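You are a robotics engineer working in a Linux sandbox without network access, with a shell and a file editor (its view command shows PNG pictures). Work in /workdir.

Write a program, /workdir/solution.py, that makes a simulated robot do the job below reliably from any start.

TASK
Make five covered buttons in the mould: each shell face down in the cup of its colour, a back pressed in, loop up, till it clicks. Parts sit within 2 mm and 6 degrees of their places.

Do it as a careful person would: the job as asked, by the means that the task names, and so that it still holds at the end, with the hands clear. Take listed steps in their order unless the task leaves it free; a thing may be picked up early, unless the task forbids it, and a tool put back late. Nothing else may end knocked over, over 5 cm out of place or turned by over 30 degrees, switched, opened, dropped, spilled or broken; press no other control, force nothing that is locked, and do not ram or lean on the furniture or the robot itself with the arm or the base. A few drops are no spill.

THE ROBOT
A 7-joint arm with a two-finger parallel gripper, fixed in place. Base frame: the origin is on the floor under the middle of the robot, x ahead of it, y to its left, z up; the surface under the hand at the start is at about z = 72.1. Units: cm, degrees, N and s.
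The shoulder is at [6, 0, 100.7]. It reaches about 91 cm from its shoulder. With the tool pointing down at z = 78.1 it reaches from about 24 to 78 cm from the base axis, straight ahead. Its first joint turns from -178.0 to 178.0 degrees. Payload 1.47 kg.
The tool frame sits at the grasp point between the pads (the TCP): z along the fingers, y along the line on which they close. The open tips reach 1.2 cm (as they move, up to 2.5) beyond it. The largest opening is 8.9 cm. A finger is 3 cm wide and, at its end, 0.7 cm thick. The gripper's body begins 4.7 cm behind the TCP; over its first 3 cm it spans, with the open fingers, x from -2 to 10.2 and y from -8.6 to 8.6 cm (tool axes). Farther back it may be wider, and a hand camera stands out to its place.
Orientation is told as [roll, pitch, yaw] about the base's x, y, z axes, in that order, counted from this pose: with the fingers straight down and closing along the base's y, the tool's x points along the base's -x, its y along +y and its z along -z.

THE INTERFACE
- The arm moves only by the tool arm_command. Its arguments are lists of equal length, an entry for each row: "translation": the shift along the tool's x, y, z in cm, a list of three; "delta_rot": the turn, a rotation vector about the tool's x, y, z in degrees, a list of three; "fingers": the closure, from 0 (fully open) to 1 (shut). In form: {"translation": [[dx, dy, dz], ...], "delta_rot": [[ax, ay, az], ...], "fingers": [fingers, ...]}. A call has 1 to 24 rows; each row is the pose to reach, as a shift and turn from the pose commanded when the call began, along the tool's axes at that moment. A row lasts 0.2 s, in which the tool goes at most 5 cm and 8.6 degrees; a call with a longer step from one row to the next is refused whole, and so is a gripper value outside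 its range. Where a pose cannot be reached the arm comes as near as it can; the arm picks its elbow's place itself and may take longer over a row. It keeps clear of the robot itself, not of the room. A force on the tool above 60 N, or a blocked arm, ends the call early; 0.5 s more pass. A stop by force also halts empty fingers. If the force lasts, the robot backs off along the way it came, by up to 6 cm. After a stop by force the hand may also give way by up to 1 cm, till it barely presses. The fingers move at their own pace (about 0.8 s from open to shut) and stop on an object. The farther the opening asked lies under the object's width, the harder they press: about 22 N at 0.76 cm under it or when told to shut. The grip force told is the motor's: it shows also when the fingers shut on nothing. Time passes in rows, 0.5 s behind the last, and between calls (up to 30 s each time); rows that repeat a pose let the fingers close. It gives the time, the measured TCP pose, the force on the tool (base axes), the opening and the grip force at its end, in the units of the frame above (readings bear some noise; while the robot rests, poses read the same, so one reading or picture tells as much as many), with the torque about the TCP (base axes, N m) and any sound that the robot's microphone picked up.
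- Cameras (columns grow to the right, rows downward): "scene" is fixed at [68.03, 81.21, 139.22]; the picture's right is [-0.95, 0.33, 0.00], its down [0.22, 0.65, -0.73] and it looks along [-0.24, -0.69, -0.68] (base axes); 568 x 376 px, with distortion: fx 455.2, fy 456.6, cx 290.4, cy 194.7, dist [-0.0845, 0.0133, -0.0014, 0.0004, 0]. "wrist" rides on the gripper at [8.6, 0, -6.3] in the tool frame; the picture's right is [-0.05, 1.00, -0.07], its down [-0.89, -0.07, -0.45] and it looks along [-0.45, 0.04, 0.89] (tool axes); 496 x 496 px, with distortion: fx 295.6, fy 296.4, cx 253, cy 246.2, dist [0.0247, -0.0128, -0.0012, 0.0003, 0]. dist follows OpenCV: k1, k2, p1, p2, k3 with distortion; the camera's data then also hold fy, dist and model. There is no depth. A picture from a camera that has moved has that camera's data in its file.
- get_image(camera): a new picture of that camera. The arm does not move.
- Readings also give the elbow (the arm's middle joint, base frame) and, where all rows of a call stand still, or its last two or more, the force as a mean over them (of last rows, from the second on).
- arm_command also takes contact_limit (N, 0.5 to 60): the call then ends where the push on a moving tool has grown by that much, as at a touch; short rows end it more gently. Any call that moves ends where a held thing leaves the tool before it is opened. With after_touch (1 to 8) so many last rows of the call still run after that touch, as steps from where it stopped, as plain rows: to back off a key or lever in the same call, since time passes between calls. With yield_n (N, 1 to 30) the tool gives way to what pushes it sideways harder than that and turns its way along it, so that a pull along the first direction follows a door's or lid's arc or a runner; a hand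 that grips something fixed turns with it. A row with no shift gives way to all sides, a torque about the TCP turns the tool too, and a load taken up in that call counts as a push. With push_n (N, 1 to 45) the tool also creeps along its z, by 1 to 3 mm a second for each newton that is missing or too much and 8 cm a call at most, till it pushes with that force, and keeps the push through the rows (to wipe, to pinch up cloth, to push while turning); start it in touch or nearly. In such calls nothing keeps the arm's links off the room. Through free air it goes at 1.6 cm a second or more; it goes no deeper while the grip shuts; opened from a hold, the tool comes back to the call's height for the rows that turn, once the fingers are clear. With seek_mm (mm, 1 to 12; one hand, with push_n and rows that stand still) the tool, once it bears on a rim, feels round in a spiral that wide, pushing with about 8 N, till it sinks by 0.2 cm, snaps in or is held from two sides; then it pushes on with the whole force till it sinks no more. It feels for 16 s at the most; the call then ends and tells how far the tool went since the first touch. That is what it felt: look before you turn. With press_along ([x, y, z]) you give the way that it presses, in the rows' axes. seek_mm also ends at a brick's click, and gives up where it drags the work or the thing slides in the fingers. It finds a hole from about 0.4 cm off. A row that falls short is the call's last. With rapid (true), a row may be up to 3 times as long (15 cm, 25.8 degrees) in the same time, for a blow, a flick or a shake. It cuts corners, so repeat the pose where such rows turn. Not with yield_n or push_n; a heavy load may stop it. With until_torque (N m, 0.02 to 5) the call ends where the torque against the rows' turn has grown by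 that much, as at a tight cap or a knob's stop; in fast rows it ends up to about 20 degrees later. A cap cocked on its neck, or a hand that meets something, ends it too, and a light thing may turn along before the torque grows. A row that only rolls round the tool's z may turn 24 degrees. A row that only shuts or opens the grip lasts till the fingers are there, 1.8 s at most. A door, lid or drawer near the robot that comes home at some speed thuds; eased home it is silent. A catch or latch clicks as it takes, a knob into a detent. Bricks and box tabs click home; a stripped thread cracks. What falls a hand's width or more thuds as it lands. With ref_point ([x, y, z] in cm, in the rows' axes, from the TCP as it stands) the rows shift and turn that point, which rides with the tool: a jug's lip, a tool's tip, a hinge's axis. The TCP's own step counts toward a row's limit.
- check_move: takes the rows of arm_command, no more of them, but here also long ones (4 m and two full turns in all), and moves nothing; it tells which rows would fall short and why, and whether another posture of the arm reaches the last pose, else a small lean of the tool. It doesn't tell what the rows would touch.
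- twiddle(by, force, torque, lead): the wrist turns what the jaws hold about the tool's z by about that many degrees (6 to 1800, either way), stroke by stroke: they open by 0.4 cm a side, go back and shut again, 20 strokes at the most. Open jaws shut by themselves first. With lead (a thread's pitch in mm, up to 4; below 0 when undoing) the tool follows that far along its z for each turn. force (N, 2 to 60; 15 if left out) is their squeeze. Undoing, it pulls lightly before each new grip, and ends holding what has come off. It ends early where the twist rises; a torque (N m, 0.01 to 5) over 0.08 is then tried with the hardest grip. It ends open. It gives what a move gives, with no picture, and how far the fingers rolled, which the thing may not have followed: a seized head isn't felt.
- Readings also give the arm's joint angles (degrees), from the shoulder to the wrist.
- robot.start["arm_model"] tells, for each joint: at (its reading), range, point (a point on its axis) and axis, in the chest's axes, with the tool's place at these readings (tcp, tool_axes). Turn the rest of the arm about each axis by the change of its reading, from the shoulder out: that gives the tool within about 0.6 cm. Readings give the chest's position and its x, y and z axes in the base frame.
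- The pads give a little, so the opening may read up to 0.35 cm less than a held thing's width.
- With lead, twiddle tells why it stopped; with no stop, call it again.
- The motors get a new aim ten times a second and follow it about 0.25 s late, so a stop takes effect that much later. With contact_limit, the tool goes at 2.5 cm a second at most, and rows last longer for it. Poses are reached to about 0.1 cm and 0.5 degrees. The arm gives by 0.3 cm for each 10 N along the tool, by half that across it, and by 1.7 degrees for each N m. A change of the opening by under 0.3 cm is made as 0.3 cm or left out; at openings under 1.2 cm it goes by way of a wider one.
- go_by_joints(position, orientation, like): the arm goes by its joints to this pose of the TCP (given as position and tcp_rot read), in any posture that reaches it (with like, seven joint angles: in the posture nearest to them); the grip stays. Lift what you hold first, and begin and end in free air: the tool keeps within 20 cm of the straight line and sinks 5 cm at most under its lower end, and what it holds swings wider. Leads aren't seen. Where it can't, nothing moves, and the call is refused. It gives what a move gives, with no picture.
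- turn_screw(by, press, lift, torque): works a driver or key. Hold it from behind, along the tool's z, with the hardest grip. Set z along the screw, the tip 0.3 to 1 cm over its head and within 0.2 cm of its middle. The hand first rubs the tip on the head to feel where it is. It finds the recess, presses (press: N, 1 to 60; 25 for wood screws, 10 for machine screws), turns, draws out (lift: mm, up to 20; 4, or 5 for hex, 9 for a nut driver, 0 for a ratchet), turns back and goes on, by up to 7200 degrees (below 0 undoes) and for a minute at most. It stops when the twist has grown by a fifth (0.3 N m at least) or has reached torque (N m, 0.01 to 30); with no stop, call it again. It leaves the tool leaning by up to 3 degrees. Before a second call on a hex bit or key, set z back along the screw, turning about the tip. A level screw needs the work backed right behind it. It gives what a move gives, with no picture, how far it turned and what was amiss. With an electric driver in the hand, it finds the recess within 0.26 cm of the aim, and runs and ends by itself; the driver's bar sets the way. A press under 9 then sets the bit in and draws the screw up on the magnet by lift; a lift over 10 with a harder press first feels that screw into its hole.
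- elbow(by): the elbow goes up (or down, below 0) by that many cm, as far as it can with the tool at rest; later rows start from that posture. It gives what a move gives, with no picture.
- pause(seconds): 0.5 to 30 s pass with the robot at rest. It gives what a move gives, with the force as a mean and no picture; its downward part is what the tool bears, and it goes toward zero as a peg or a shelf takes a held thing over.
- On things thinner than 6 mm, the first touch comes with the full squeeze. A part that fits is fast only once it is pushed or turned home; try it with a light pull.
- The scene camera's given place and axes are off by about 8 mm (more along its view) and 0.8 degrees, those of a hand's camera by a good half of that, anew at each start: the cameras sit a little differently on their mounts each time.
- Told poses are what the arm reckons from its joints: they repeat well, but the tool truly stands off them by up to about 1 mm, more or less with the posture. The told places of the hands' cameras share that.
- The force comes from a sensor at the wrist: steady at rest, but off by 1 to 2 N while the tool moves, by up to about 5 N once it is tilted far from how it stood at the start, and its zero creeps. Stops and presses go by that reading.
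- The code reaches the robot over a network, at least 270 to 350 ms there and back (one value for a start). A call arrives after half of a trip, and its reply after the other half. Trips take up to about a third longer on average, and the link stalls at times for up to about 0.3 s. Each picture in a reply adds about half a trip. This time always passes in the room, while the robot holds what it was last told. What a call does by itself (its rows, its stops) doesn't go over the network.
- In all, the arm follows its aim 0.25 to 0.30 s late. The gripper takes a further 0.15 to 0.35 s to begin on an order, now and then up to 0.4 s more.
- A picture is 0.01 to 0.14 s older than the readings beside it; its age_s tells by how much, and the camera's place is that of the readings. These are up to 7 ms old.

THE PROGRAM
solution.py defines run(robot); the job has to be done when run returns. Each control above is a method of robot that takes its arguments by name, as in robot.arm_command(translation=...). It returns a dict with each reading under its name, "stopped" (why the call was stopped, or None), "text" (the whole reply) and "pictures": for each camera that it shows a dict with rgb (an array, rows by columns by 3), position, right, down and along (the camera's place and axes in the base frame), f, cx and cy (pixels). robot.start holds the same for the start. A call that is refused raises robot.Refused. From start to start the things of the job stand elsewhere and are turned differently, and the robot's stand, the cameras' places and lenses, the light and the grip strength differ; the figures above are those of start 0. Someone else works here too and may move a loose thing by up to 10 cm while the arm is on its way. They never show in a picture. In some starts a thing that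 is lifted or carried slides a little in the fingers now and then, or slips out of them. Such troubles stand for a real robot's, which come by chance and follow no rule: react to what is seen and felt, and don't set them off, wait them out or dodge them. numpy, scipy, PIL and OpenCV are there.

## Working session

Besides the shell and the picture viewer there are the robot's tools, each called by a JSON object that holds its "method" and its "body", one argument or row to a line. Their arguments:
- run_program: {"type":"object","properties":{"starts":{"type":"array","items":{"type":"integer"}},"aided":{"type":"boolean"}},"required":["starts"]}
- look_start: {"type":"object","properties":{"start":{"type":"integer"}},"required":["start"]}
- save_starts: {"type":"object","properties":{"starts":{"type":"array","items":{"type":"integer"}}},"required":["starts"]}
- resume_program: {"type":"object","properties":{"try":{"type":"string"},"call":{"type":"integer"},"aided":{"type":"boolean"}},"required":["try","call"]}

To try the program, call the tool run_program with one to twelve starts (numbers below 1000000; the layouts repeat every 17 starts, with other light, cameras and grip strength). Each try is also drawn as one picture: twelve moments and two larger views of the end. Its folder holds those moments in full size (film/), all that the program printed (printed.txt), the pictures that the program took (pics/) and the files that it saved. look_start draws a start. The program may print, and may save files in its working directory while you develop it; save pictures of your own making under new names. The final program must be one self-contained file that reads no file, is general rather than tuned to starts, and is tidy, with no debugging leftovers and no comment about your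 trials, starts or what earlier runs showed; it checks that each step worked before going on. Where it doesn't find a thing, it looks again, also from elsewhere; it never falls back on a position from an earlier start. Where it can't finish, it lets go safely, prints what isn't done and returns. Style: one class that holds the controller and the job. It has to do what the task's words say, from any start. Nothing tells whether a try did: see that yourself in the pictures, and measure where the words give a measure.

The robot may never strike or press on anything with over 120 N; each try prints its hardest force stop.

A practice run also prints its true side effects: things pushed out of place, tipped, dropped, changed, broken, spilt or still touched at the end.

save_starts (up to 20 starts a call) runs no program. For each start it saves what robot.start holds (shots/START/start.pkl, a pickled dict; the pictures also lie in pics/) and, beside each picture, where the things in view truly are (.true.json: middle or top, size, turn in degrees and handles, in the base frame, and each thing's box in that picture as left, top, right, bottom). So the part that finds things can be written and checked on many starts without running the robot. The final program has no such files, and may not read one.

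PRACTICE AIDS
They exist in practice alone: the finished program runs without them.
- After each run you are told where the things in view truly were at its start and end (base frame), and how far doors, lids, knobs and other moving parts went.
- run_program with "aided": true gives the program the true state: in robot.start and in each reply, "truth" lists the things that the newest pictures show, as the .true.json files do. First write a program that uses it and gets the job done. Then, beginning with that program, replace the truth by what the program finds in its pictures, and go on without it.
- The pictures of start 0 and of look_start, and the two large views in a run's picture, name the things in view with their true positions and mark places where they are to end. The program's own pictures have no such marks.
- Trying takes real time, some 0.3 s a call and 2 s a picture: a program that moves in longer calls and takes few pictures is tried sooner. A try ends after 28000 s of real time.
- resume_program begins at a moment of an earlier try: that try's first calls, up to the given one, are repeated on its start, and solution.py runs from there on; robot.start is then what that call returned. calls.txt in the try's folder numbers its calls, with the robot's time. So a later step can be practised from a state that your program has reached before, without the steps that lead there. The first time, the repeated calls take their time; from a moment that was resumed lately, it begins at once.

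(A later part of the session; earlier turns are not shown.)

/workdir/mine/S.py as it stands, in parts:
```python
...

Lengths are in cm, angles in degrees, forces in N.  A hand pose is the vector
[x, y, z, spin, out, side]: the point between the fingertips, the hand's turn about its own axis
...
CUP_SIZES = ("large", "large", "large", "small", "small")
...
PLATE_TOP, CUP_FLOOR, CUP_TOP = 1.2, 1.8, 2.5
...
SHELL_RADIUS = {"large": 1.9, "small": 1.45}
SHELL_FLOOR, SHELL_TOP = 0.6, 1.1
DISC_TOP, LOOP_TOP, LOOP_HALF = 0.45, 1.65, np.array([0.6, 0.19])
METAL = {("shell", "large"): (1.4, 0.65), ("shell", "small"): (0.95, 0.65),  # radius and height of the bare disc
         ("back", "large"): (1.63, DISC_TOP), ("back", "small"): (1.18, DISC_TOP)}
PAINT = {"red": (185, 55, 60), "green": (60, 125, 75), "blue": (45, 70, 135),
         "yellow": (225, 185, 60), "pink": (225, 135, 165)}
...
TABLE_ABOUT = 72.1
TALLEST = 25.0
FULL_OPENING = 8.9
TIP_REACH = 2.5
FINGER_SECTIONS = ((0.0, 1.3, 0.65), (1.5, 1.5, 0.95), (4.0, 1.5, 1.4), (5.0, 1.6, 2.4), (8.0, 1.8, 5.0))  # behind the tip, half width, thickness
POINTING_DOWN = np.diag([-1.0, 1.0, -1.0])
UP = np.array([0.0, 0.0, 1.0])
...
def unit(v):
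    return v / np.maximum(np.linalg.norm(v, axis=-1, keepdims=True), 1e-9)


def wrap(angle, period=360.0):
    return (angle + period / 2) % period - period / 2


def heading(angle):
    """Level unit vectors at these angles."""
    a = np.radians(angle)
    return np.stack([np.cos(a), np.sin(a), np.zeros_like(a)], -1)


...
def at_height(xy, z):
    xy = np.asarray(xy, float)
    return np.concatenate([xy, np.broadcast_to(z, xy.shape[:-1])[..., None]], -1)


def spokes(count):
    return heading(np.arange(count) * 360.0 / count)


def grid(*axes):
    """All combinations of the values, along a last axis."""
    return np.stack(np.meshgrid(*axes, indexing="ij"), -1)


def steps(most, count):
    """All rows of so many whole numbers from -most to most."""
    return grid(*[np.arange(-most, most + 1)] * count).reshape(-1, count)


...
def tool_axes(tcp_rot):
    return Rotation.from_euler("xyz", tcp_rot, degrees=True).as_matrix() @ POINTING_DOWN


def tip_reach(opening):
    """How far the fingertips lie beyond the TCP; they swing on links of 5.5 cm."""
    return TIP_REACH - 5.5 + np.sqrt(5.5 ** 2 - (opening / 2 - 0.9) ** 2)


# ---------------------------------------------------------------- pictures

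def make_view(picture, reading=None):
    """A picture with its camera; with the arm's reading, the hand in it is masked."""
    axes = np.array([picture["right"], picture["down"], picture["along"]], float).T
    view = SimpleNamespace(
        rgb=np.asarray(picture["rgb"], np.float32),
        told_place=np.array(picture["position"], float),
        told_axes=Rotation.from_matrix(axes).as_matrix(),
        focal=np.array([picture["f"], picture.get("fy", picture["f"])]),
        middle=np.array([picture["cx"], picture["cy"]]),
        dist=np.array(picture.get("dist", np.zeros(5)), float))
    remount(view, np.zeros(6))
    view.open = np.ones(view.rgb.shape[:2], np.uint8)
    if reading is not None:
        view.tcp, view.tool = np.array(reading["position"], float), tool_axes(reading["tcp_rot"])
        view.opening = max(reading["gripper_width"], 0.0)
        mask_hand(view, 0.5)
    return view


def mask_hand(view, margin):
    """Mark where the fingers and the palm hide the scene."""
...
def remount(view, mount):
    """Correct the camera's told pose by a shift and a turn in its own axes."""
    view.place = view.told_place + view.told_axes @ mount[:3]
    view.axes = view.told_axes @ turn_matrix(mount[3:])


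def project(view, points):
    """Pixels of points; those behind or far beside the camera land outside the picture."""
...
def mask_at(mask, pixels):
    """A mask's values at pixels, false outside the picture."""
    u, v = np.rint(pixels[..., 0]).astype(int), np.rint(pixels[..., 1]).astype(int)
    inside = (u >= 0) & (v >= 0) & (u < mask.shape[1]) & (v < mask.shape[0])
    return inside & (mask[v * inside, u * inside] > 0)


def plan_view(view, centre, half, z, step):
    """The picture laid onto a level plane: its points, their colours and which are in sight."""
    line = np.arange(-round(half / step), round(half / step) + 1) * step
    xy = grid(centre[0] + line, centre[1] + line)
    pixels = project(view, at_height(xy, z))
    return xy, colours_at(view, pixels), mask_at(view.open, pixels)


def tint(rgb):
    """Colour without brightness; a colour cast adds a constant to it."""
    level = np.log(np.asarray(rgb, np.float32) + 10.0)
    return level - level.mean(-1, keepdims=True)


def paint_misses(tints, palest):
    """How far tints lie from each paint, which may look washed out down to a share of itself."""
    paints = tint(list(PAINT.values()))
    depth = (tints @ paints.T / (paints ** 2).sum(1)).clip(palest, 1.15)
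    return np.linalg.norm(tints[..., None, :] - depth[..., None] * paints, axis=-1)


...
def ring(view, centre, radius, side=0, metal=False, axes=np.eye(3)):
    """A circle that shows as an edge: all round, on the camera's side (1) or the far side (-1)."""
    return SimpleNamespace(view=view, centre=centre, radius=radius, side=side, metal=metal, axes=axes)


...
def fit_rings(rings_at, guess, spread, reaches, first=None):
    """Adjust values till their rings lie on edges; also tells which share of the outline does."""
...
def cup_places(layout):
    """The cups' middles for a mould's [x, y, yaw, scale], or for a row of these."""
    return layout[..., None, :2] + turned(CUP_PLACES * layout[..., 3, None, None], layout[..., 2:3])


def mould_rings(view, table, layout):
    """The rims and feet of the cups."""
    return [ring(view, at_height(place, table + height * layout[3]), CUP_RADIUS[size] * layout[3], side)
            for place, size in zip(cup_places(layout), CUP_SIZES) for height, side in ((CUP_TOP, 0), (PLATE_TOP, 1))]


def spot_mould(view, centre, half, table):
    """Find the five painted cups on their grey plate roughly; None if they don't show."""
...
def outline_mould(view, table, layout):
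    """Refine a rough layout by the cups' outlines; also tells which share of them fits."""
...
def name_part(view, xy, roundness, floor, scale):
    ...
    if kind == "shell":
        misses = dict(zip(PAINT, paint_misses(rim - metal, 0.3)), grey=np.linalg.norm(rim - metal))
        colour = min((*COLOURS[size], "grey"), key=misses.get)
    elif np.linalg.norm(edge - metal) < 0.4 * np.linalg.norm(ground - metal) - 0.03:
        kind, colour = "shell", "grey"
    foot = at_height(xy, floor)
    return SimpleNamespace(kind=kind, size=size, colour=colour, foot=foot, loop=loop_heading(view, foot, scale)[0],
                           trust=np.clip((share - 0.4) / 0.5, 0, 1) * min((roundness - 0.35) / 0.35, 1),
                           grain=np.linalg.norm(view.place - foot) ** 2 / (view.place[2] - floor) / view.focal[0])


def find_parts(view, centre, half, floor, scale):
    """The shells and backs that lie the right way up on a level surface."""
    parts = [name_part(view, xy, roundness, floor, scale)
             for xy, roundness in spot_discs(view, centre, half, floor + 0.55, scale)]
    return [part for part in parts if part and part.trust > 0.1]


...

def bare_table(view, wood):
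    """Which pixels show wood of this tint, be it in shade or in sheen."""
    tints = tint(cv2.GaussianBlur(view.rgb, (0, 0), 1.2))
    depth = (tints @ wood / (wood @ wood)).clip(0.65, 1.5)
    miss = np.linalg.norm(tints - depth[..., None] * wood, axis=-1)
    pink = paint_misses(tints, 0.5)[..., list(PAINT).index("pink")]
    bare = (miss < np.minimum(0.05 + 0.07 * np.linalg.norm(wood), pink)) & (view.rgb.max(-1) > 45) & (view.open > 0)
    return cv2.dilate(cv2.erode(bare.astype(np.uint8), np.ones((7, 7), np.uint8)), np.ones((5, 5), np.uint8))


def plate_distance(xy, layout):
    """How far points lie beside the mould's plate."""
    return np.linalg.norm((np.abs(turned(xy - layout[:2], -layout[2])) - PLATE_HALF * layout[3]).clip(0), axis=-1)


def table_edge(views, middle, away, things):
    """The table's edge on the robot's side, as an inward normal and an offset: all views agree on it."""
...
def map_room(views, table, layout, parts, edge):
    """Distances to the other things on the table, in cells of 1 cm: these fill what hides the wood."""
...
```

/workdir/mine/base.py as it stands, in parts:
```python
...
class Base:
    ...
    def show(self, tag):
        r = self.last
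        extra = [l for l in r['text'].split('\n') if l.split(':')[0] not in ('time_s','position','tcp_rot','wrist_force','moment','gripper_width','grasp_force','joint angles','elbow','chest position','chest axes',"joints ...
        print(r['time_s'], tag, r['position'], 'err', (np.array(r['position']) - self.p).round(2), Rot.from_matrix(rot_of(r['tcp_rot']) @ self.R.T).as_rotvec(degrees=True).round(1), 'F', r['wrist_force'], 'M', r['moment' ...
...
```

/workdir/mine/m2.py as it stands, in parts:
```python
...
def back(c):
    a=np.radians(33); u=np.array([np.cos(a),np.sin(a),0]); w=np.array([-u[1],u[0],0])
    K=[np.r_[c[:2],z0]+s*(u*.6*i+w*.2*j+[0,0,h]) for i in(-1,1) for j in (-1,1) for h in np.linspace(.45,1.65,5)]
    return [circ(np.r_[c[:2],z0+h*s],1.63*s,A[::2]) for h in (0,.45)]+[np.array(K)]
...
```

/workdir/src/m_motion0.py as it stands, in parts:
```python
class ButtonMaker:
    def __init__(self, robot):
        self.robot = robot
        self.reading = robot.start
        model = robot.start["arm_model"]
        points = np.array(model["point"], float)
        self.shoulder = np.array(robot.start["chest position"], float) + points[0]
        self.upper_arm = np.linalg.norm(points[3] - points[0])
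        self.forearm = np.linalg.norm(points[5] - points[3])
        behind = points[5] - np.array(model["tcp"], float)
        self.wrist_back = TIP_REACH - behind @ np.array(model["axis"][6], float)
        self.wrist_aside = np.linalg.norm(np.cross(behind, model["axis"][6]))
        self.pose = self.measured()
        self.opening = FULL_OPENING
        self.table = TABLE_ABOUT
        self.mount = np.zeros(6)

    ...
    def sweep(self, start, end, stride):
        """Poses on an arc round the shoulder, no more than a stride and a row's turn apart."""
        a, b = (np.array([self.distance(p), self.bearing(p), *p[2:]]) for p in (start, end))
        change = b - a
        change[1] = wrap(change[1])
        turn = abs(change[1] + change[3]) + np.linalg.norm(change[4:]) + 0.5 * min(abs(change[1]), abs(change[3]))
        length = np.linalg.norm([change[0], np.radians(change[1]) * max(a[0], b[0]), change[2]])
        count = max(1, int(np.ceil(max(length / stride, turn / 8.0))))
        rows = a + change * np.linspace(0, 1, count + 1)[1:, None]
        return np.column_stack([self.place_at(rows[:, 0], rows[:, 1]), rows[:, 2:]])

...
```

View /workdir/mine/s.png

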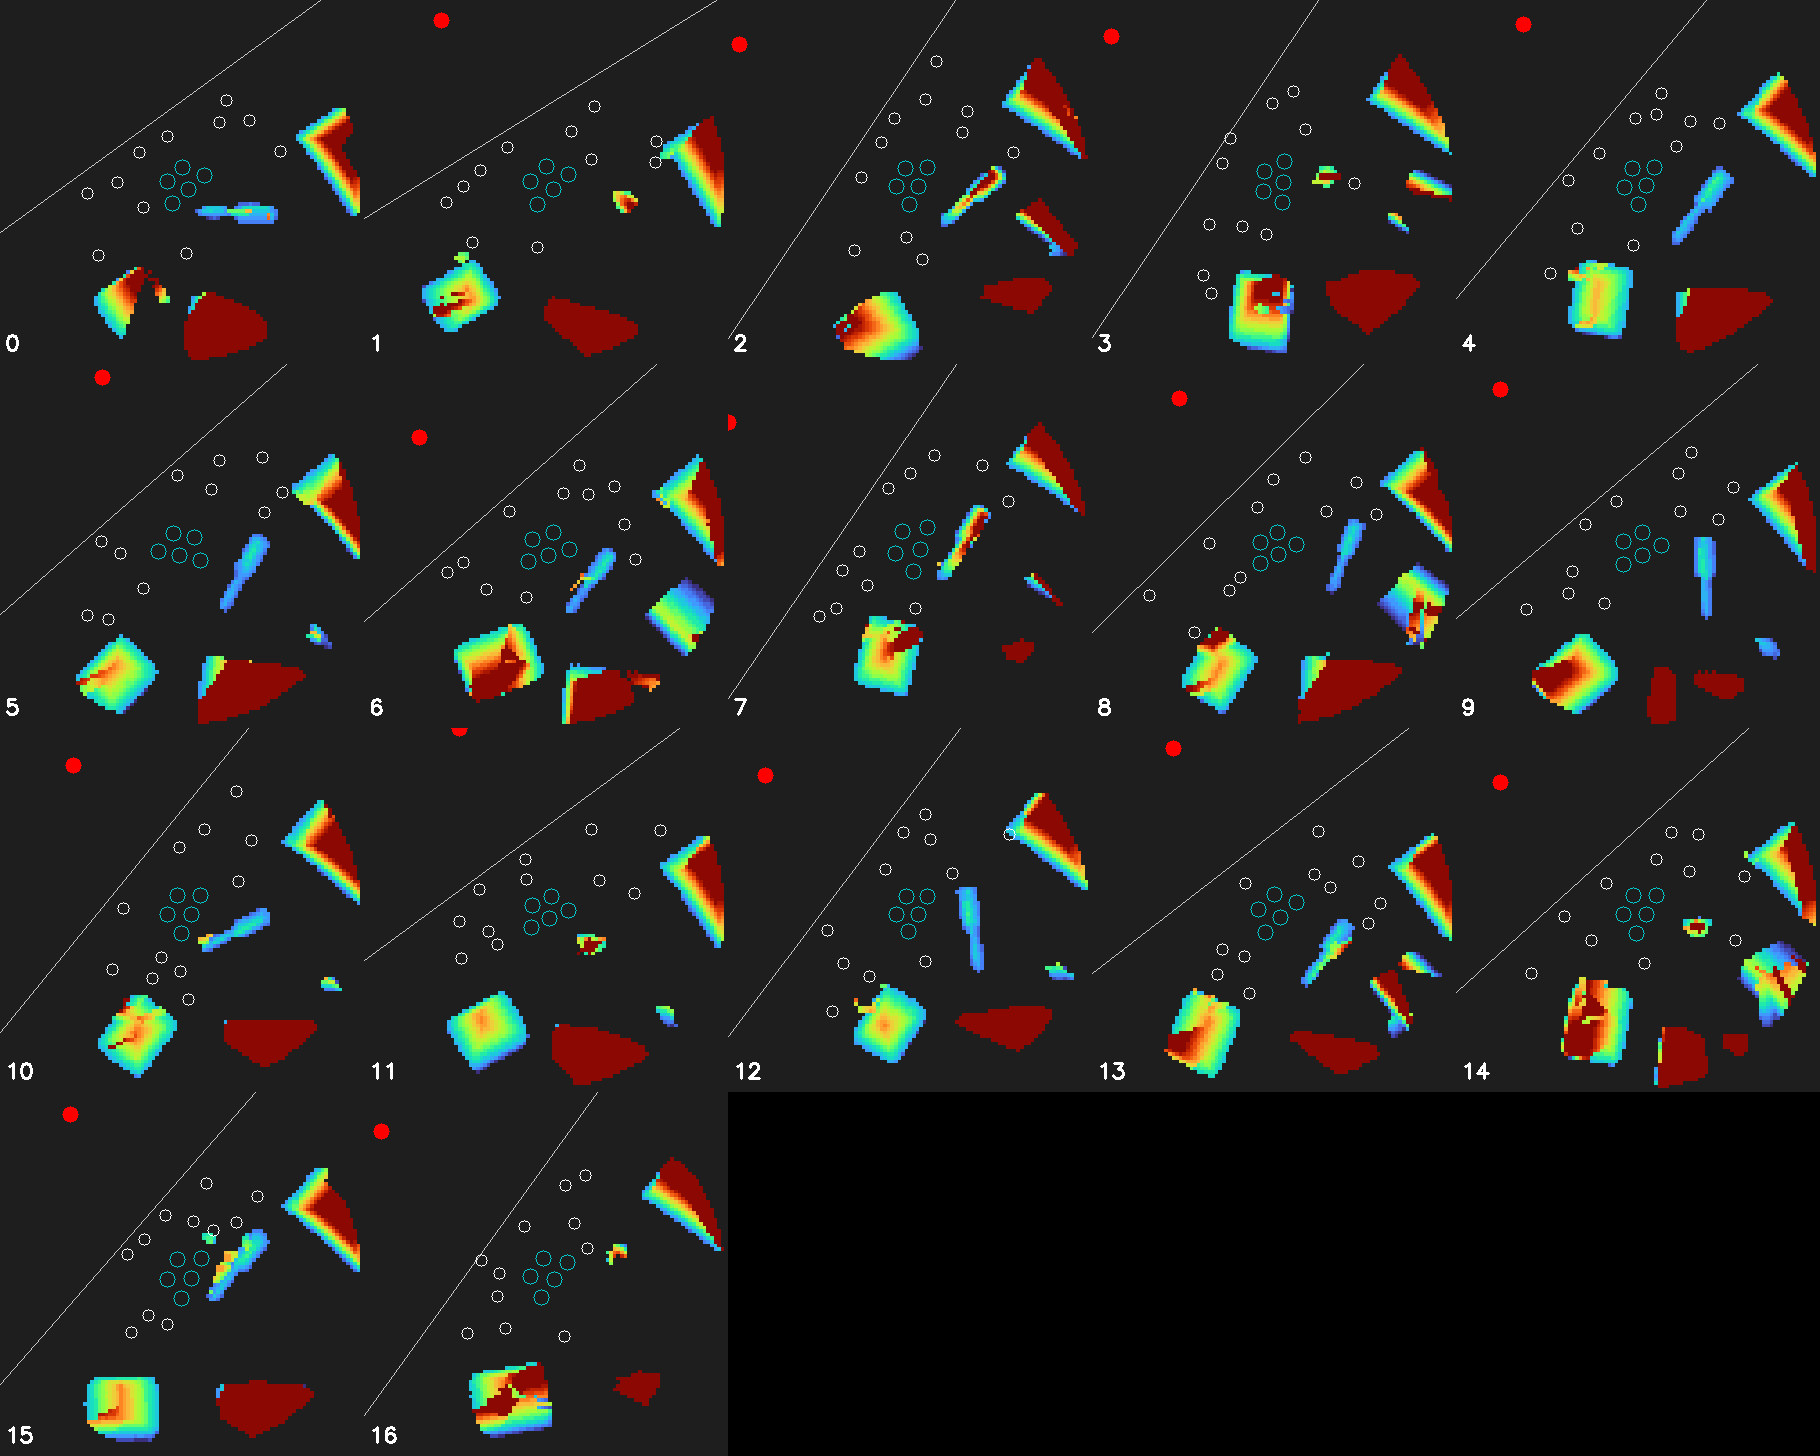

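```bash
cd /workdir && python3 - <<'E'
s=open('src/e_room.py').read()
a=s.index('def bare_table'); b=s.index('def plate_distance')
s=s[:a]+'''def bare_table(view, wood):
    """Which pixels show wood of this tint, be it in shade or in sheen."""
    tints = tint(cv2.GaussianBlur(view.rgb, (0, 0), 1.5))
    depth = tints @ wood / (wood @ wood)
    miss = np.linalg.norm(tints - depth.clip(0.6, 1.5)[..., None] * wood, axis=-1)
    pink = paint_misses(tints, 0.5)[..., list(PAINT).index("pink")]
    bare = (miss < np.minimum(0.05 + 0.07 * np.linalg.norm(wood), pink)) & (view.rgb.max(-1) > 45) & (view.open > 0)
    nearby = cv2.blur(depth * bare, (101, 101)) / np.maximum(cv2.blur(1.0 * bare, (101, 101)), 1e-3)
    bare &= cv2.blur(depth, (5, 5)) > 0.8 * nearby
    return cv2.dilate(cv2.erode(bare.astype(np.uint8), np.ones((7, 7), np.uint8)), np.ones((5, 5), np.uint8))


'''+s[b:]
open('src/e_room.py','w').write(s)
s=open('src/a_head.py').read()
a=s.index('Lengths are in cm'); b=s.index('"""\nimport')
s=s[:a]+'''Lengths are in cm, angles in degrees, forces in N.  A hand pose is [x, y, z, spin, lean]: the point
between the fingertips, the hand's turn about the vertical (0: camera on the side away from the
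robot) and its lean about the closing line (above 0: the fingers point toward the camera's side).
The mould's layout is [x, y, yaw, scale].
'''+s[b:]
s=s.replace('''POINTING_DOWN =''','''GRIP = {"shell": (0.62, 0.35), "back": (0.78, 0.2)}  # height of the fingertips, dip allowed to their lower corner
HOVER = 6.5
SURVEY_HEIGHT = TALLEST + 3.5
SPINS = np.arange(-150.0, 151, 10)
POINTING_DOWN =''')
open('src/a_head.py','w').write(s)
E
mv src/m_motion0.py mine/
cat > src/m_class.py <<'E'
# ---------------------------------------------------------------- the robot

class ButtonMaker:
    """Holds the robot's controls and does the job.  A step that goes wrong raises RuntimeError."""

    def __init__(self, robot):
        self.robot = robot
        self.reading = robot.start
        model = robot.start["arm_model"]
        joints = np.array(model["point"], float)
        behind = joints[5] - np.array(model["tcp"], float)
        self.shoulder = np.array(robot.start["chest position"], float) + joints[0]
        self.upper_arm = np.linalg.norm(joints[3] - joints[0])
        self.forearm = np.linalg.norm(joints[5] - joints[3])
        self.wrist_back = TIP_REACH - behind @ np.array(model["axis"][6], float)
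        self.wrist_aside = np.linalg.norm(np.cross(behind, model["axis"][6]))
        self.read_pose()
        self.camera = (robot.start["pictures"]["wrist"]["position"] - self.pose[:3]) @ self.aim_axes
        self.opening = FULL_OPENING
        self.mount = np.zeros(6)
        self.table = TABLE_ABOUT
        self.layout = self.colours = self.edge = self.room = self.held = None
        self.parts = []
        self.random = np.random.default_rng(0)

    # ---- the arm's shape

    def bearing(self, place):
        return np.degrees(np.arctan2(place[..., 1] - self.shoulder[1], place[..., 0] - self.shoulder[0]))

    def polar(self, poses):
        """Poses with x and y exchanged for distance and bearing from the shoulder."""
        distance = np.linalg.norm(poses[..., :2] - self.shoulder[:2], axis=-1)
        return np.concatenate([np.stack([distance, self.bearing(poses)], -1), poses[..., 2:]], -1)

    def cartesian(self, polar):
        xy = self.shoulder[:2] + polar[..., :1] * heading(polar[..., 1])[..., :2]
        return np.concatenate([xy, polar[..., 2:]], -1)

    def axes(self, poses):
        """The tool's axes, as columns."""
        level = heading(self.bearing(poses) + poses[..., 3])
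        cos, sin = np.cos(np.radians(poses[..., 4:])), np.sin(np.radians(poses[..., 4:]))
        return np.stack([cos * level + sin * UP, np.cross(level, UP), sin * level - cos * UP], -1)

    def wrist_and_elbow(self, poses):
        """Where they are with the elbow up."""
        along = self.axes(poses)[..., 2]
        reach = poses[..., :3] - self.wrist_back * along - self.shoulder
        reach -= self.wrist_aside * unit(reach - (reach * along).sum(-1, keepdims=True) * along)
        span = np.linalg.norm(reach, axis=-1, keepdims=True)
        way = reach / span
        ahead = (span ** 2 + self.upper_arm ** 2 - self.forearm ** 2) / (2 * span)
        rise = np.sqrt(np.maximum(self.upper_arm ** 2 - ahead ** 2, 0)) * unit(UP - way * way[..., 2:])
        return self.shoulder + reach, self.shoulder + ahead * way + rise

    def hand_balls(self):
        """Balls that enclose the hand: x, y, z from the fingertips in the tool's axes, and radius."""
        gap = self.opening / 2 + (0.6 if self.held else 0.0)
        half = [[x, gap + 0.35, z, 0.65] for x in (-0.8, 0.0, 0.8) for z in (-0.65, -2.0)]
        half += [[0, gap + 0.8, -4.5, 1.8], [0, gap + 2.2, -7.5, 2.0], [0, gap + 2.5, -10.5, 2.0],
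                 [0, 1.8, -11, 4.0], [0, 1.8, -15, 4.0]]
        middle = [[*self.camera - [0, 0, 0.7], 2.5], [-4.5, 0, -13, 2.6], [0, 0, -20, 5.0], [0, 0, -self.wrist_back, 6.0]]
        return np.concatenate([half, np.multiply(half, [1, -1, 1, 1]), middle])

    def room_distance(self, points):
        cells = np.moveaxis(points - self.room.corner, -1, 0)
        return ndimage.map_coordinates(self.room.distances, cells, order=1, mode="nearest")

    def crowding(self, poses, neighbours=None):
        """0 for poses within reach and well clear of everything, about 1 where something touches.

        The low things on the table, mould and parts, count only if these parts are given."""
        balls = self.hand_balls()
        hand = poses[..., None, :3] + balls[:, :3] @ np.swapaxes(self.axes(poses), -1, -2)
        wrist, elbow = self.wrist_and_elbow(poses)
        arm = wrist[..., None, :] + (elbow - wrist)[..., None, :] * np.linspace(0, 0.6, 4)[:, None]
        centres, radii = np.concatenate([hand, arm], -2), np.concatenate([balls[:, 3], [7.5, 6.5, 6.0, 6.0]])
        cost = (1 - (self.room_distance(centres) - radii).min(-1) / 3.0).clip(0) ** 2
        cost += (1 - (centres[..., 2] - radii - self.table)[..., radii > 1].min(-1) / 1.5).clip(0) ** 2
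        span = np.linalg.norm(wrist - self.shoulder, axis=-1)
        cost += 3 * (span - (self.upper_arm + self.forearm - 1.6)).clip(0) + (21 - span).clip(0)
        if neighbours is not None:
            above = hand[..., 2] - self.table
            gaps = [np.hypot(plate_distance(hand[..., :2], self.layout), (above - CUP_TOP).clip(0))]
            gaps += [np.hypot((np.linalg.norm(hand[..., :2] - part.foot[:2], axis=-1) - self.radius(part)).clip(0),
                              (above - LOOP_TOP).clip(0)) for part in neighbours]
            cost += 0.5 * (1 - (np.min(gaps, 0) - balls[:, 3]).min(-1) / 0.6).clip(0) ** 2
        return cost

    # ---- moving

    def read_pose(self):
        """Take the pose from the last reading."""
        self.aim_axes = axes = tool_axes(self.reading["tcp_rot"])
        tip = np.array(self.reading["position"], float) + TIP_REACH * axes[:, 2]
        spin = wrap(np.degrees(np.arctan2(axes[0, 1], -axes[1, 1])) - self.bearing(tip))
        self.pose = np.array([*tip, spin, np.degrees(np.arctan2(axes[2, 0], -axes[2, 2]))])

    def force(self):
        return np.array(self.reading.get("mean force", self.reading["wrist_force"]), float)

    def send(self, rows, **options):
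        """Run poses as one call; true if nothing stopped it."""
        rows = np.array(rows, float)
        axes = self.axes(rows)
        shifts = rows[:, :3] - self.pose[:3] - TIP_REACH * (axes[:, :, 2] - self.aim_axes[:, 2])
        self.reading = self.robot.arm_command(
            translation=(shifts @ self.aim_axes).tolist(),
            delta_rot=Rotation.from_matrix(self.aim_axes.T @ axes).as_rotvec(degrees=True).tolist(),
            fingers=[float(np.clip(1 - self.opening / FULL_OPENING, 0, 1))] * len(rows), **options)
        self.pose, self.aim_axes = rows[-1], axes[-1]
        if self.reading["stopped"]:
            self.read_pose()
        if self.held and self.reading["gripper_width"] < self.held.width - 0.25:
            self.held = None
            raise RuntimeError("the part slipped out of the fingers")
        return not self.reading["stopped"]

    def sweep(self, start, end, stride):
        """Poses on an arc round the shoulder, no more than a stride and a row's turn apart."""
        a, b = self.polar(start), self.polar(end)
        change = b - a
        length = np.linalg.norm([change[0], np.radians(change[1]) * max(a[0], b[0]), change[2]])
        turn = np.hypot(max(abs(change[1] + change[3]), abs(change[3])), change[4])
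        count = max(1, int(np.ceil(max(length / stride, turn / 8.0))))
        return self.cartesian(a + change * np.linspace(0, 1, count + 1)[1:, None])

    def move(self, *poses, stride=4.2, **options):
        """Go through poses in free air."""
        stops = [self.pose, *np.array(poses, float)]
        rows = np.concatenate([self.sweep(a, b, stride) for a, b in zip(stops, stops[1:])])
        for part in np.array_split(rows, -(-len(rows) // 24)):
            done = self.send(part, **options)
            self.read_pose()
            if not done or np.any(np.abs(self.pose - part[-1]) > [0.6, 0.6, 0.6, 4.0, 4.0]):
                raise RuntimeError(self.reading["stopped"] or "the arm fell short of a pose")

    def route(self, goal):
        """Stops on a short way to a pose that keeps clear of the room."""
        ends = self.polar(np.array([self.pose, goal]))
        lowest = [30, -120, min(self.table + HOVER, *ends[:, 2]), -155, -45]
        highest = [90, 150, self.table + 35, 155, 50]

        def costs(vias):
            stops = np.insert(vias, [0, vias.shape[1]], ends, axis=1)
            legs = np.diff(stops, axis=1)
            lengths = np.linalg.norm(legs * [1, 1, 2 if self.held else 1, 0.2, 0.4], axis=-1)
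            path = self.cartesian(stops[:, :-1, None] + legs[:, :, None] * np.linspace(0, 1, 14)[:, None])
            crowding = self.crowding(path)
            return (lengths * (1 + 30 * crowding.mean(-1))).sum(1) + 100 * crowding.max((1, 2))

        if self.crowding(self.sweep(self.pose, goal, 2.0)).max() <= self.crowding(np.array([self.pose, goal])).max() + 0.01:
            return [goal]
        vias = np.array([ends + [[-inward, 0, up, 0, 0], [-later, 0, up, 0, 0]]
                         for inward in (0, 8, 16, 28) for later in (0, 8, 16, 28) for up in (0, 4, 10, 22)])
        vias = np.concatenate([vias[:, :1], vias.mean(1, keepdims=True), vias[:, 1:]], 1).clip(lowest, highest)
        for spread in np.geomspace(12, 1.5, 20):
            best = vias[np.argsort(costs(vias))[:8]]
            noise = self.random.normal(size=(18, *best.shape)) * (self.random.random((18, *best.shape)) < 0.3)
            tries = (best + noise * spread * [1, 1, 0.7, 5, 1.5]).reshape(-1, *best.shape[1:])
            vias = np.concatenate([best, tries.clip(lowest, highest)])
        return [*self.cartesian(vias[0]), goal]

    def travel(self, goal):
        """Go to a pose round whatever is in the way, keeping the elbow up."""
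        self.raise_elbow()
        self.move(*self.route(goal), stride=3.0 if self.held else 4.2)

    def raise_elbow(self):
        sag = self.wrist_and_elbow(self.pose)[1][2] - self.reading["elbow"][2]
        if sag > 1.0:
            self.reading = self.robot.elbow(by=float(sag + 1))
            self.read_pose()

    def drawn_back(self, poses, height=HOVER):
        """Poses drawn back along the fingers till the tips are this high over the table."""
        along = self.axes(poses)[..., 2]
        shift = along * (self.table + height - poses[..., 2:3]) / along[..., 2:]
        return np.concatenate([poses[..., :3] + shift, poses[..., 3:]], -1)

    def set_fingers(self, opening):
        self.opening = opening
        self.send([self.pose] * 2)

    def touch_down(self, pose, above, below):
        """Sink onto a pose till something bears the hand; tells how far above the pose that is."""
        self.move(raised(pose, above), stride=0.5, contact_limit=6.0)
        for rows in np.array_split(self.sweep(raised(pose, above), raised(pose, -below), 0.08), int((above + below) // 1.8) + 1):
            if not self.send(rows, contact_limit=3.0):
                return self.pose[2] - pose[2]
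        raise RuntimeError("the hand met nothing where it should have")

E
cat > src/n_look.py <<'E'
    # ---- looking

    def look(self):
        view = make_view(self.robot.get_image(camera="wrist")["pictures"]["wrist"], self.reading)
        if self.room is not None:
            remount(view, self.mount)
            mask_hand(view, 0.3)
        return view

    def find_mould(self):
        """Bring the arm into its working posture, high up, and find the mould roughly."""
        height = self.table + SURVEY_HEIGHT + 7
        self.move([*self.pose[:2], height, *self.pose[3:]])
        mould = spot_mould(make_view(self.robot.start["pictures"]["scene"]), self.shoulder, 90, self.table)
        first = float(self.bearing(mould.layout)) if mould else 0.0
        pose = self.cartesian(np.array([48.0, first, height, 0.0, 0.0]))
        turn = Rotation.from_matrix(self.axes(pose) @ POINTING_DOWN).as_euler("xyz", degrees=True)
        self.reading = self.robot.go_by_joints(position=(pose[:3] + TIP_REACH * UP).tolist(),
                                               orientation=turn.tolist(), like=[first, 0, 0, 100, 0, 80, 0])
        self.read_pose()
        for bearing in (first, 0, 25, 50, 75, 100, -25, -50, -75):
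            self.move(self.cartesian(np.array([52.0, bearing, self.table + SURVEY_HEIGHT, 0.0, 22.0])))
            view = self.look()
            mould = spot_mould(view, self.pose, 35, self.table)
            if mould:
                self.layout, share = outline_mould(view, self.table, mould.layout)
                if share > 0.5 and mould.cost < 0.3:
                    self.colours = mould.colours
                    return view
        raise RuntimeError("the mould was not found")

    def survey(self, shift=0.0):
        """Pictures of the table round the mould, from above everything that stands on it."""
        middle, views = self.bearing(self.layout) + shift, []
        for distance, aside, lean in ((42, -18, 25), (52, -42, 25), (74, -40, 30), (62, -22, 28), (77, -18, 36), (74, 0, 30),
                                      (77, 18, 36), (62, 22, 28), (74, 40, 30), (52, 42, 25), (42, 18, 25)):
            pose = self.cartesian(np.array([distance, middle + aside, self.table + SURVEY_HEIGHT, 0.0, lean]))
            if self.room is not None and not views:
                self.travel(pose)
            else:
                self.move(pose)
            views.append(self.look())
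        return views

    def calibrate(self, views, table_spread):
        """Fit the camera's mount, the table's height and the mould to the pictures that show it."""
        used, first = [], []
        for view in views:
            mould = spot_mould(view, self.layout, 22, self.table)
            layout, share = outline_mould(view, self.table, mould.layout if mould and mould.cost < 0.3 else self.layout)
            if share > 0.6:
                used.append((view, layout))
        if not used:
            raise RuntimeError("the mould went out of sight")
        latest = used[-1][1]
        used = [(view, layout) for view, layout in used if np.abs(cup_places(layout) - cup_places(latest)).max() < 3.0]
        first = [circle for view, layout in used for circle in mould_rings(view, self.table, layout)]

        def rings_at(x):
            for view in views:
                remount(view, x[:6])
            return [circle for view, _ in used for circle in mould_rings(view, x[6], x[7:])]

        values, share = fit_rings(rings_at, [*np.zeros(6), self.table, *latest],
                                  [0.5] * 6 + [table_spread, 3, 3, 20, 0.3], (0.1, 0.1, 0.05), first)
        self.mount, self.table, self.layout = values[:6], values[6], values[7:]
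        note('calibrate', len(used), len(views), values, share)  #DEV

    def take_stock(self, views):
        """List the parts in survey pictures and map what else stands on the table."""
        self.parts = []
        for view in views:
            self.note_parts(view, self.layout, 42)
        sure = [part for part in self.parts if part.trust > 0.6]
        middle = at_height(self.layout[:2], self.table)
        self.edge = table_edge(views, middle, self.bearing(middle), at_height(cup_places(self.layout), self.table))
        self.room = map_room(views, self.table, self.layout, sure, self.edge)
        self.parts = [part for part in self.parts if part.foot @ self.edge[0] > self.edge[1]]
        note('stock', [(p.kind, p.size, p.colour, p.foot[:2], p.trust) for p in self.parts if p.trust > .3])  #DEV

    def note_parts(self, view, centre, half):
        """Bring the list of loose parts up to date round a place; gives those seen there."""
        def worth(part):
            return part.trust ** 2 / part.grain

        seen = [part for part in find_parts(view, centre, half, self.table, self.layout[3])
                if plate_distance(part.foot[:2], self.layout) > 0.5 and self.polar(part.foot)[0] < 92]
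        for old in self.parts:
            if (np.abs(old.foot[:2] - centre[:2]).max() < half - 2 and grain(view, old.foot) < 0.1
                    and mask_at(view.open, project(view, old.foot + 1.5 * spokes(6))).all()):
                old.trust *= 0.55
        for part in seen:
            twins = [old for old in self.parts if np.linalg.norm(old.foot - part.foot) < 2.0]
            if all(worth(part) > worth(old) for old in twins):
                self.forget(part.foot)
                self.parts.append(part)
        return seen

    def forget(self, place):
        self.parts = [part for part in self.parts if np.linalg.norm(part.foot[:2] - place[:2]) > 2.0]

    def neighbours(self, place):
        return [part for part in self.parts if part.trust > 0.5 and np.linalg.norm(part.foot[:2] - place[:2]) > 2.0]

    def radius(self, part):
        return self.layout[3] * (SHELL_RADIUS[part.size] if part.kind == "shell" else METAL["back", part.size][0])

    def look_at_mould(self, spin, height):
        """A picture of the whole mould from about this spin and height."""
        shifts = grid([-5, 0, 5], [-5, 0, 5], [0, 3, 8, 22], [-50, -25, 0, 25, 50], [0, 12, 25]).reshape(-1, 5)
        poses = [*self.layout[:2], self.table + height, spin, 0] + shifts
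        poses[:, 3] = poses[:, 3].clip(SPINS[0], SPINS[-1])
        costs = 20 * self.crowding(poses) + np.abs(shifts) @ [0.03, 0.03, 0.03, 0.005, 0.01]
        self.travel(poses[costs.argmin()])
        return self.look()

    def prepare(self):
        """Find everything, and measure the camera's mount and the table's height."""
        overview = [self.find_mould(), *self.survey()]
        self.calibrate(overview, 1.0)
        self.take_stock(overview)
        close = [self.look_at_mould(spin, height) for spin, height in ((-140, 12), (-70, HOVER), (10, 10), (130, HOVER))]
        self.calibrate(overview + close, 1.0)
        self.opening = 1.5
        spot = self.free_spot(0.0)
        self.travel(self.drawn_back(spot))
        self.table += self.touch_down(spot, 0.8, 0.9)
        note('table', self.table, self.force())  #DEV
        self.move(self.drawn_back(spot))
        self.calibrate(overview + close, 0.01)
        self.take_stock(overview)

    def track_mould(self, view):
        """Measure the mould anew, also if it was moved; false if the picture doesn't show it well."""
        def settle(layout):
            values, share = fit_rings(lambda x: mould_rings(view, self.table, np.append(x, self.layout[3])),
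                                      layout[:3], [1.0, 1.0, 10.0], (0.2, 0.1, 0.08))
            note('track', values - self.layout[:3], share)  #DEV
            if share > 0.6:
                self.layout[:3] = values
            return share > 0.6

        if settle(self.layout):
            return True
        mould = spot_mould(view, self.layout, 24, self.table)
        return settle(outline_mould(view, self.table, mould.layout if mould else self.layout)[0])

    def regain_mould(self):
        for spin, height in ((self.pose[3], 16), (0, 26), (90, 26), (-90, 26)):
            view = self.look_at_mould(spin, height)
            if self.track_mould(view):
                return view
        raise RuntimeError("the mould went out of sight")

E
cat > src/o_job.py <<'E'
    # ---- taking a part

    def best_pose(self, poses, costs, neighbours=None):
        """The one of these low poses that is best to come down to."""
        costs = costs + self.crowding(poses, neighbours) + self.crowding(self.drawn_back(poses))
        note('best', poses[(costs + 1e-4 * (np.abs(poses[:, 3] - self.pose[3]) + 0.5 * np.abs(poses[:, 3]))).argmin()], costs.min())  #DEV
        return (costs + 1e-4 * (np.abs(poses[:, 3] - self.pose[3]) + 0.5 * np.abs(poses[:, 3]))).argmin()

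    def screening(self, poses, place):
        """How much of the camera's line of sight to a place runs through other things."""
        camera = poses[:, :3] + self.axes(poses) @ self.camera
        line = place + (camera - place)[:, None] * np.linspace(0.1, 0.9, 12)[:, None]
        return (1 - self.room_distance(line) / 1.5).clip(0, 1.5).mean(1)

    def plan_grasp(self, part):
        """A pose to grip a part at, and whether that grip is square enough to fit the part with."""
        self.opening = 2 * self.radius(part) + 1.5 if part.kind == "shell" else 2.2
        aligned = part.loop - self.bearing(part.foot)
        spins, leans = grid(SPINS + wrap(aligned, 10), np.arange(-30.0, 46, 5)).reshape(-1, 2).T
        height, dip = GRIP[part.kind]
        slope = np.tan(np.radians(np.abs(leans))) + 1e-9
        aside = (1.25 * np.cos(np.radians(leans)) - dip / slope).clip(0)
        tips = part.foot + (np.sign(leans) * aside)[:, None] * heading(self.bearing(part.foot) + spins)
        tips[:, 2] += height * self.layout[3] + aside * slope
        poses = np.column_stack([tips, spins, leans])
        width = 2 * self.radius(part) if part.kind == "shell" else 2 * LOOP_HALF[1]
        poses[:, :3] += (TIP_REACH - tip_reach(width)) * self.axes(poses)[..., 2]
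        askew = np.abs(wrap(spins - aligned, 180)) * (part.kind == "back")
        square = (leans == 0) & (askew < 5)
        costs = 0.3 * ~square + 0.006 * np.abs(leans) + 0.004 * askew + self.screening(self.drawn_back(poses), part.foot)
        best = self.best_pose(poses, costs, self.neighbours(part.foot))
        return poses[best], square[best]

    def look_from_elsewhere(self, place, tried):
        """A picture of a place with the camera well away from where it was tried."""
        poses = grid([place[0]], [place[1]], [self.table], SPINS[::2], np.arange(-15.0, 46, 10)).reshape(-1, 5)
        poses = np.concatenate([self.drawn_back(poses, height) for height in (9, 14)])
        cameras = poses[:, :3] + self.axes(poses) @ self.camera
        costs = 10 * self.crowding(poses) + 2 * self.screening(poses, place) - 2 * unit(cameras - place)[:, 2]
        costs += sum(np.exp(-np.linalg.norm(cameras - view.place, axis=1) / 5) for view in tried)
        self.travel(poses[(costs + 1e-3 * np.abs(poses[:, 3] - self.pose[3])).argmin()])
        return self.look()

    def locate(self, kind, size, colour):
        """Look at the likeliest places from close by till the wanted part shows clearly."""
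        def wanted(part):
            return (part.kind, part.size, part.colour) == (kind, size, colour)

        def promise(part):
            doubt = 0.35 if part.grain > 0.1 and (part.kind == kind or part.size == size) else 0.0
            return min(part.trust, 0.8) * (1.0 if wanted(part) else doubt) - 0.001 * np.linalg.norm(part.foot - self.pose[:3])

        for shift in (None, 8.0):
            if shift is not None:
                self.take_stock([self.regain_mould(), *self.survey(shift * self.random.uniform(-1, 1))])
            tried = []
            for _ in range(10):
                guess = max(self.parts, key=promise, default=None)
                if guess is None or promise(guess) < 0.1:
                    break
                self.travel(self.drawn_back(self.plan_grasp(guess)[0]))
                for again in range(3):
                    tried.append(self.look_from_elsewhere(guess.foot, tried) if again else self.look())
                    seen = self.note_parts(tried[-1], guess.foot, 14)
                    note('seen', guess.foot, [(p.kind, p.size, p.colour, p.foot[:2], p.trust, p.grain) for p in seen if p.trust > .3])  #DEV
                    here = [part for part in seen if np.linalg.norm(part.foot - guess.foot) < 2.0 and part.trust > (0.6, 0.45, 0.3)[again]]
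                    if here and wanted(here[0]):
                        return here[0]
                    if here or any(wanted(part) and part.trust > 0.7 for part in seen):
                        break
                guess.trust *= 0.5
        raise RuntimeError("the part was not found")

    def grip(self, part, pose):
        """Come down on a part, grip it and lift it."""
        hover = self.drawn_back(pose)
        if np.abs(hover - self.pose).max() > 2:
            self.travel(hover)
        self.move(self.drawn_back(pose, pose[2] - self.table + 1.5), stride=2.0)
        self.move(pose, stride=0.4, contact_limit=6.0)
        width = 2 * self.radius(part) if part.kind == "shell" else 2 * LOOP_HALF[1] * self.layout[3]
        self.set_fingers(max(width - 0.9, 0.0))
        self.read_pose()
        part.width = self.reading["gripper_width"]
        part.offset = (part.foot - self.pose[:3]) @ self.aim_axes
        part.lean = pose[4]
        part.square = abs(part.width - width) < 0.25
        note('grip', part.width, width, part.offset, self.reading['grasp_force'])  #DEV
        if part.width < width - (0.4 if part.kind == "shell" else 0.15):
            raise RuntimeError("the fingers shut on nothing")
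        self.held = part
        self.forget(part.foot)
        self.sits_well(self.look())  #DEV
        self.move(hover, stride=1.5)

    def free_spot(self, lean):
        """A pose with the fingertips on a bare part of the table, handy for the hand and the mould."""
        xy = self.layout[:2] + steps(14, 2) * 2.0
        spots = at_height(xy, self.table)
        gaps = [plate_distance(xy, self.layout), spots @ self.edge[0] - self.edge[1], self.room_distance(spots + 2 * UP) - 4,
                70 - self.polar(spots)[:, 0], self.polar(spots)[:, 0] - 34]
        gaps += [np.linalg.norm(spots - part.foot, axis=1) - 2 for part in self.parts if part.trust > 0.4]
        costs = (5.5 - np.min(gaps, 0)).clip(0) ** 2 / 4 + 0.004 * np.linalg.norm(xy - self.pose[:2], axis=1)
        costs += 0.003 * np.linalg.norm(xy - self.layout[:2], axis=1)
        order = np.argsort(costs)[:40]
        poses = np.array([[*spots[i], spin, lean] for i in order for spin in SPINS])
        upright = self.crowding(poses * [1, 1, 1, 1, 0]).reshape(len(order), -1).clip(0, 1).mean(1)
        return poses[self.best_pose(poses, np.repeat(costs[order] + upright, len(SPINS)), self.neighbours(self.shoulder))]

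    def set_down(self):
        """Put the held part on a free spot of the table."""
        part = self.held
        spot = self.free_spot(part.lean)
        pose = np.concatenate([spot[:3] - self.axes(spot) @ part.offset, spot[3:]])
        self.travel(self.drawn_back(pose))
        rest = self.touch_down(pose, 0.9, 0.8)
        note('set down', spot, rest)  #DEV
        part.foot, part.loop, part.trust = spot[:3], self.bearing(pose) + pose[3], 1.0
        self.parts.append(part)
        self.let_go()

    def let_go(self):
        """Open the fingers a little and draw back."""
        part, self.held = self.held, None
        self.set_fingers(max(part.width + 0.9, 1.6))
        self.move(self.drawn_back(self.pose), stride=2.0)

    def fetch(self, kind, size, colour):
        """Take a part squarely; one that lies awkwardly is first brought to a free spot."""
        for _ in range(3):
            part = self.locate(kind, size, colour)
            pose, square = self.plan_grasp(part)
            self.grip(part, pose)
            if square and part.square and part.trust > 0.6:
                return
            self.set_down()
        raise RuntimeError("the part could not be gripped squarely")

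    def sits_well(self, view):
        """Whether the picture shows the held part where it was gripped."""
        radius, height = np.multiply(METAL[self.held.kind, self.held.size], self.layout[3])
        middle = self.pose[:3] + view.tool @ self.held.offset + height * UP
        side = -1 if self.held.kind == "shell" else 1
        slide, share = fit_rings(lambda x: [ring(view, middle + view.tool[:, :2] @ x, radius, side, True)],
                                 [0.0, 0.0], 1.0, (0.2, 0.1))
        note('in hand', slide, share, self.reading['gripper_width'])  #DEV
        return True

    # ---- the job

    def over_cup(self, cup, height):
        """Hover over a cup; gives the pose that brings the held part's foot to this height in it."""
        def poses():
            foot = at_height(cup_places(self.layout)[cup], self.table + height * self.layout[3])
            poses = np.array([[*foot, spin, 0.0] for spin in (self.pose[3], *SPINS)])
            poses[:, :3] -= self.axes(poses) @ self.held.offset
            return poses

        for _ in range(4):
            self.travel(self.drawn_back(poses()[self.best_pose(poses(), 0.0)]))
            view = self.look()
            if not self.track_mould(view):
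                self.regain_mould()
            elif np.linalg.norm(poses()[0, :2] - self.pose[:2]) < 1.0:
                if not self.sits_well(view):
                    raise RuntimeError("the part slid in the fingers")
                return poses()[0]
        raise RuntimeError("the cup could not be measured")

    def in_cup(self, view, cup, height):
        """The part that lies in a cup with its foot at this height, and how far off it seems."""
        middle = cup_places(self.layout)[cup]
        parts = find_parts(view, middle, 4, self.table + height * self.layout[3], self.layout[3])
        note('in cup', [(p.kind, p.size, p.colour, (p.foot - at_height(middle, p.foot[2])) @ view.tool, p.trust) for p in parts])  #DEV

    def seat_shell(self, cup):
        self.fetch("shell", CUP_SIZES[cup], self.colours[cup])
        rest = self.touch_down(self.over_cup(cup, CUP_FLOOR), 1.1, 0.5)
        note('shell rest', rest, self.force())  #DEV
        self.let_go()
        self.move(raised(self.pose, 2))
        view = self.look()
        self.track_mould(view)
        self.in_cup(view, cup, CUP_FLOOR)

    def press(self, idle):
        """Push down in steps, keeping the push straight, till a click is heard."""
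        inward = -heading(self.bearing(self.pose))
        for _ in range(20):
            push = self.force() - idle
            note('press', push, self.reading['position'], self.reading['gripper_width'])  #DEV
            if "heard" in self.reading["text"]:
                return True
            if push[2] > 50:
                break
            step = 0.35 * (0.5 * inward - UP) + (0.015 * push * [1, 1, 0]).clip(-0.15, 0.15)
            self.send([self.pose + [*step, 0, 0]] * 3)
        return False

    def fit_back(self, cup):
        self.fetch("back", CUP_SIZES[cup], None)
        pose = self.over_cup(cup, CUP_FLOOR + SHELL_FLOOR)
        idle = self.force()
        rest = self.touch_down(pose, 1.0, 0.5)
        note('back rest', rest, self.force() - idle)  #DEV
        start = self.pose
        clicked = self.press(idle)
        note('clicked', clicked, self.reading['text'])  #DEV
        self.send(self.sweep(self.pose, start, 0.5))
        self.let_go()
        self.move(raised(self.pose, 2))
        view = self.look()
        self.track_mould(view)
        self.in_cup(view, cup, CUP_FLOOR + SHELL_FLOOR)

    def recover(self):
        """Come up from a step that went wrong, and put down what the hand still holds."""
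        self.move(self.drawn_back(self.pose, max(HOVER, self.pose[2] - self.table)))
        self.look()  #DEV
        if self.held:
            self.set_down()

    def work(self):
        self.prepare()
        for step in (self.seat_shell, self.fit_back):
            for cup in range(5):
                for _ in range(3):
                    try:
                        note('STEP', step.__name__, cup)  #DEV
                        step(cup)
                        break
                    except RuntimeError as trouble:
                        print(step.__name__, cup, trouble)
                        note('TROUBLE', str(trouble), self.reading['text'])  #DEV
                        self.recover()
        self.look_at_mould(self.pose[3], 14)


def run(robot):
    ButtonMaker(robot).work()
E
python3 - <<'E'
s=open('/workdir/src/a_head.py').read()
s=s.replace('''def spokes(''','''def raised(pose, height):
    return pose + [0.0, 0.0, height, 0.0, 0.0]


def spokes(''')
open('/workdir/src/a_head.py','w').write(s)
s=open('/workdir/src/b_cam.py').read()
s=s.replace('''def plan_view(''','''def grain(view, place):
    """The length that a pixel covers on a level surface."""
    return np.linalg.norm(view.place - place) ** 2 / (view.place[2] - place[2]) / view.focal[0]


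def plan_view(''')
open('/workdir/src/b_cam.py','w').write(s)
s=open('/workdir/src/d_parts.py').read()
s=s.replace("grain=np.linalg.norm(view.place - foot) ** 2 / (view.place[2] - floor) / view.focal[0])","grain=grain(view, foot))")
open('/workdir/src/d_parts.py','w').write(s)
E
cat > src/z_dev.py <<'E'


import pickle, time, traceback
NOTES = []; LOG = []; CALLS = []
def fmt(x):
    if isinstance(x, (float, np.floating)): return '%.2f' % x
    if isinstance(x, (list, tuple, np.ndarray)): return '[' + ' '.join(fmt(y) for y in x) + ']'
    return str(x).replace('\n', ' | ')
def note(*a): NOTES.append('c%d p%d t%.0f ' % (len(CALLS), len(LOG), Rec.t) + ' '.join(fmt(x) for x in a))
class Rec:
    t = 0
    def __init__(s, robot): s.r = robot; s.start = robot.start; s.last = robot.start
    def __getattr__(s, n):
        def f(**k):
            o = getattr(s.r, n)(**k)
            CALLS.append((n, k, {a: b for a, b in o.items() if a != 'pictures'}))
            if 'position' in o: s.last = o; Rec.t = o.get('time_s', 0)
            if n == 'get_image': LOG.append((len(CALLS), s.last, o))
            if n == 'elbow': note('elbow', k['by'], o['joint angles'])
            if 'heard' in o['text']: note('HEARD', [l for l in o['text'].split('\n') if 'heard' in l])
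            return o
        return f
def run(robot):
    robot = Rec(robot); J = ButtonMaker(robot); t0 = time.process_time()
    try: J.work()
    except Exception: note(traceback.format_exc()); raise
    finally:
        note('cpu', time.process_time() - t0)
        open('notes.txt', 'w').write('\n'.join(NOTES) + '\n')
        state = {k: v for k, v in vars(J).items() if k != 'robot'}
        if J.room is not None: state['room'] = SimpleNamespace(corner=J.room.corner, distances=J.room.distances.astype(np.float32))
        pickle.dump(dict(start=robot.start, log=LOG, calls=CALLS, state=state), open('log.pkl', 'wb'))
E
cat > mk.sh <<'E'
cd /workdir; cat src/[a-z]_*.py > mine/S.py
if [ "$1" = dev ]; then cp mine/S.py solution.py; fi
if [ "$1" = final ]; then cat src/[a-y]_*.py | grep -v '#DEV' > solution.py; fi
E
sh mk.sh dev; python3 -m pyflakes solution.py 2>/dev/null; cd mine; python3 t10.py; df -h /workdir | tail -1
```

```text
1 [21.4, 5.1, 5.1] [72.0, 93.4] [30 29 31 31 31 32 30 31 31 31 32 29 27 29 26 25 21 17 17 15 10 10 10  8
  5  0]
3 [20.7, 4.9, 4.9] [72.1, 92.8] [32 33 33 33 34 33 33 34 33 30 26 23 21 18 15 14 14 13 12 12 12 12 12 12
 12  0]
11 [21.7, 5.1, 5.1] [71.5, 93.3] [35 39 40 39 40 41 39 38 37 36 31 29 28 25 23 21 20 20 18 17 16 16 16 16
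 16  0]
14 [21.8, 5.2, 5.2] [72.4, 94.3] [39 42 42 42 43 42 42 38 37 32 30 24 18 17 14 13 12 11 10  9  9  9  9  9
  9  0]
16 [22.5, 5.3, 5.3] [72.8, 95.3] [33 33 35 38 38 38 36 35 34 34 31 29 29 26 24 21 18 17 16 16 13 11 10  9
  9  0]
0.7444071769714355
/dev/vda        252G  2.3G   79G   3% /
```

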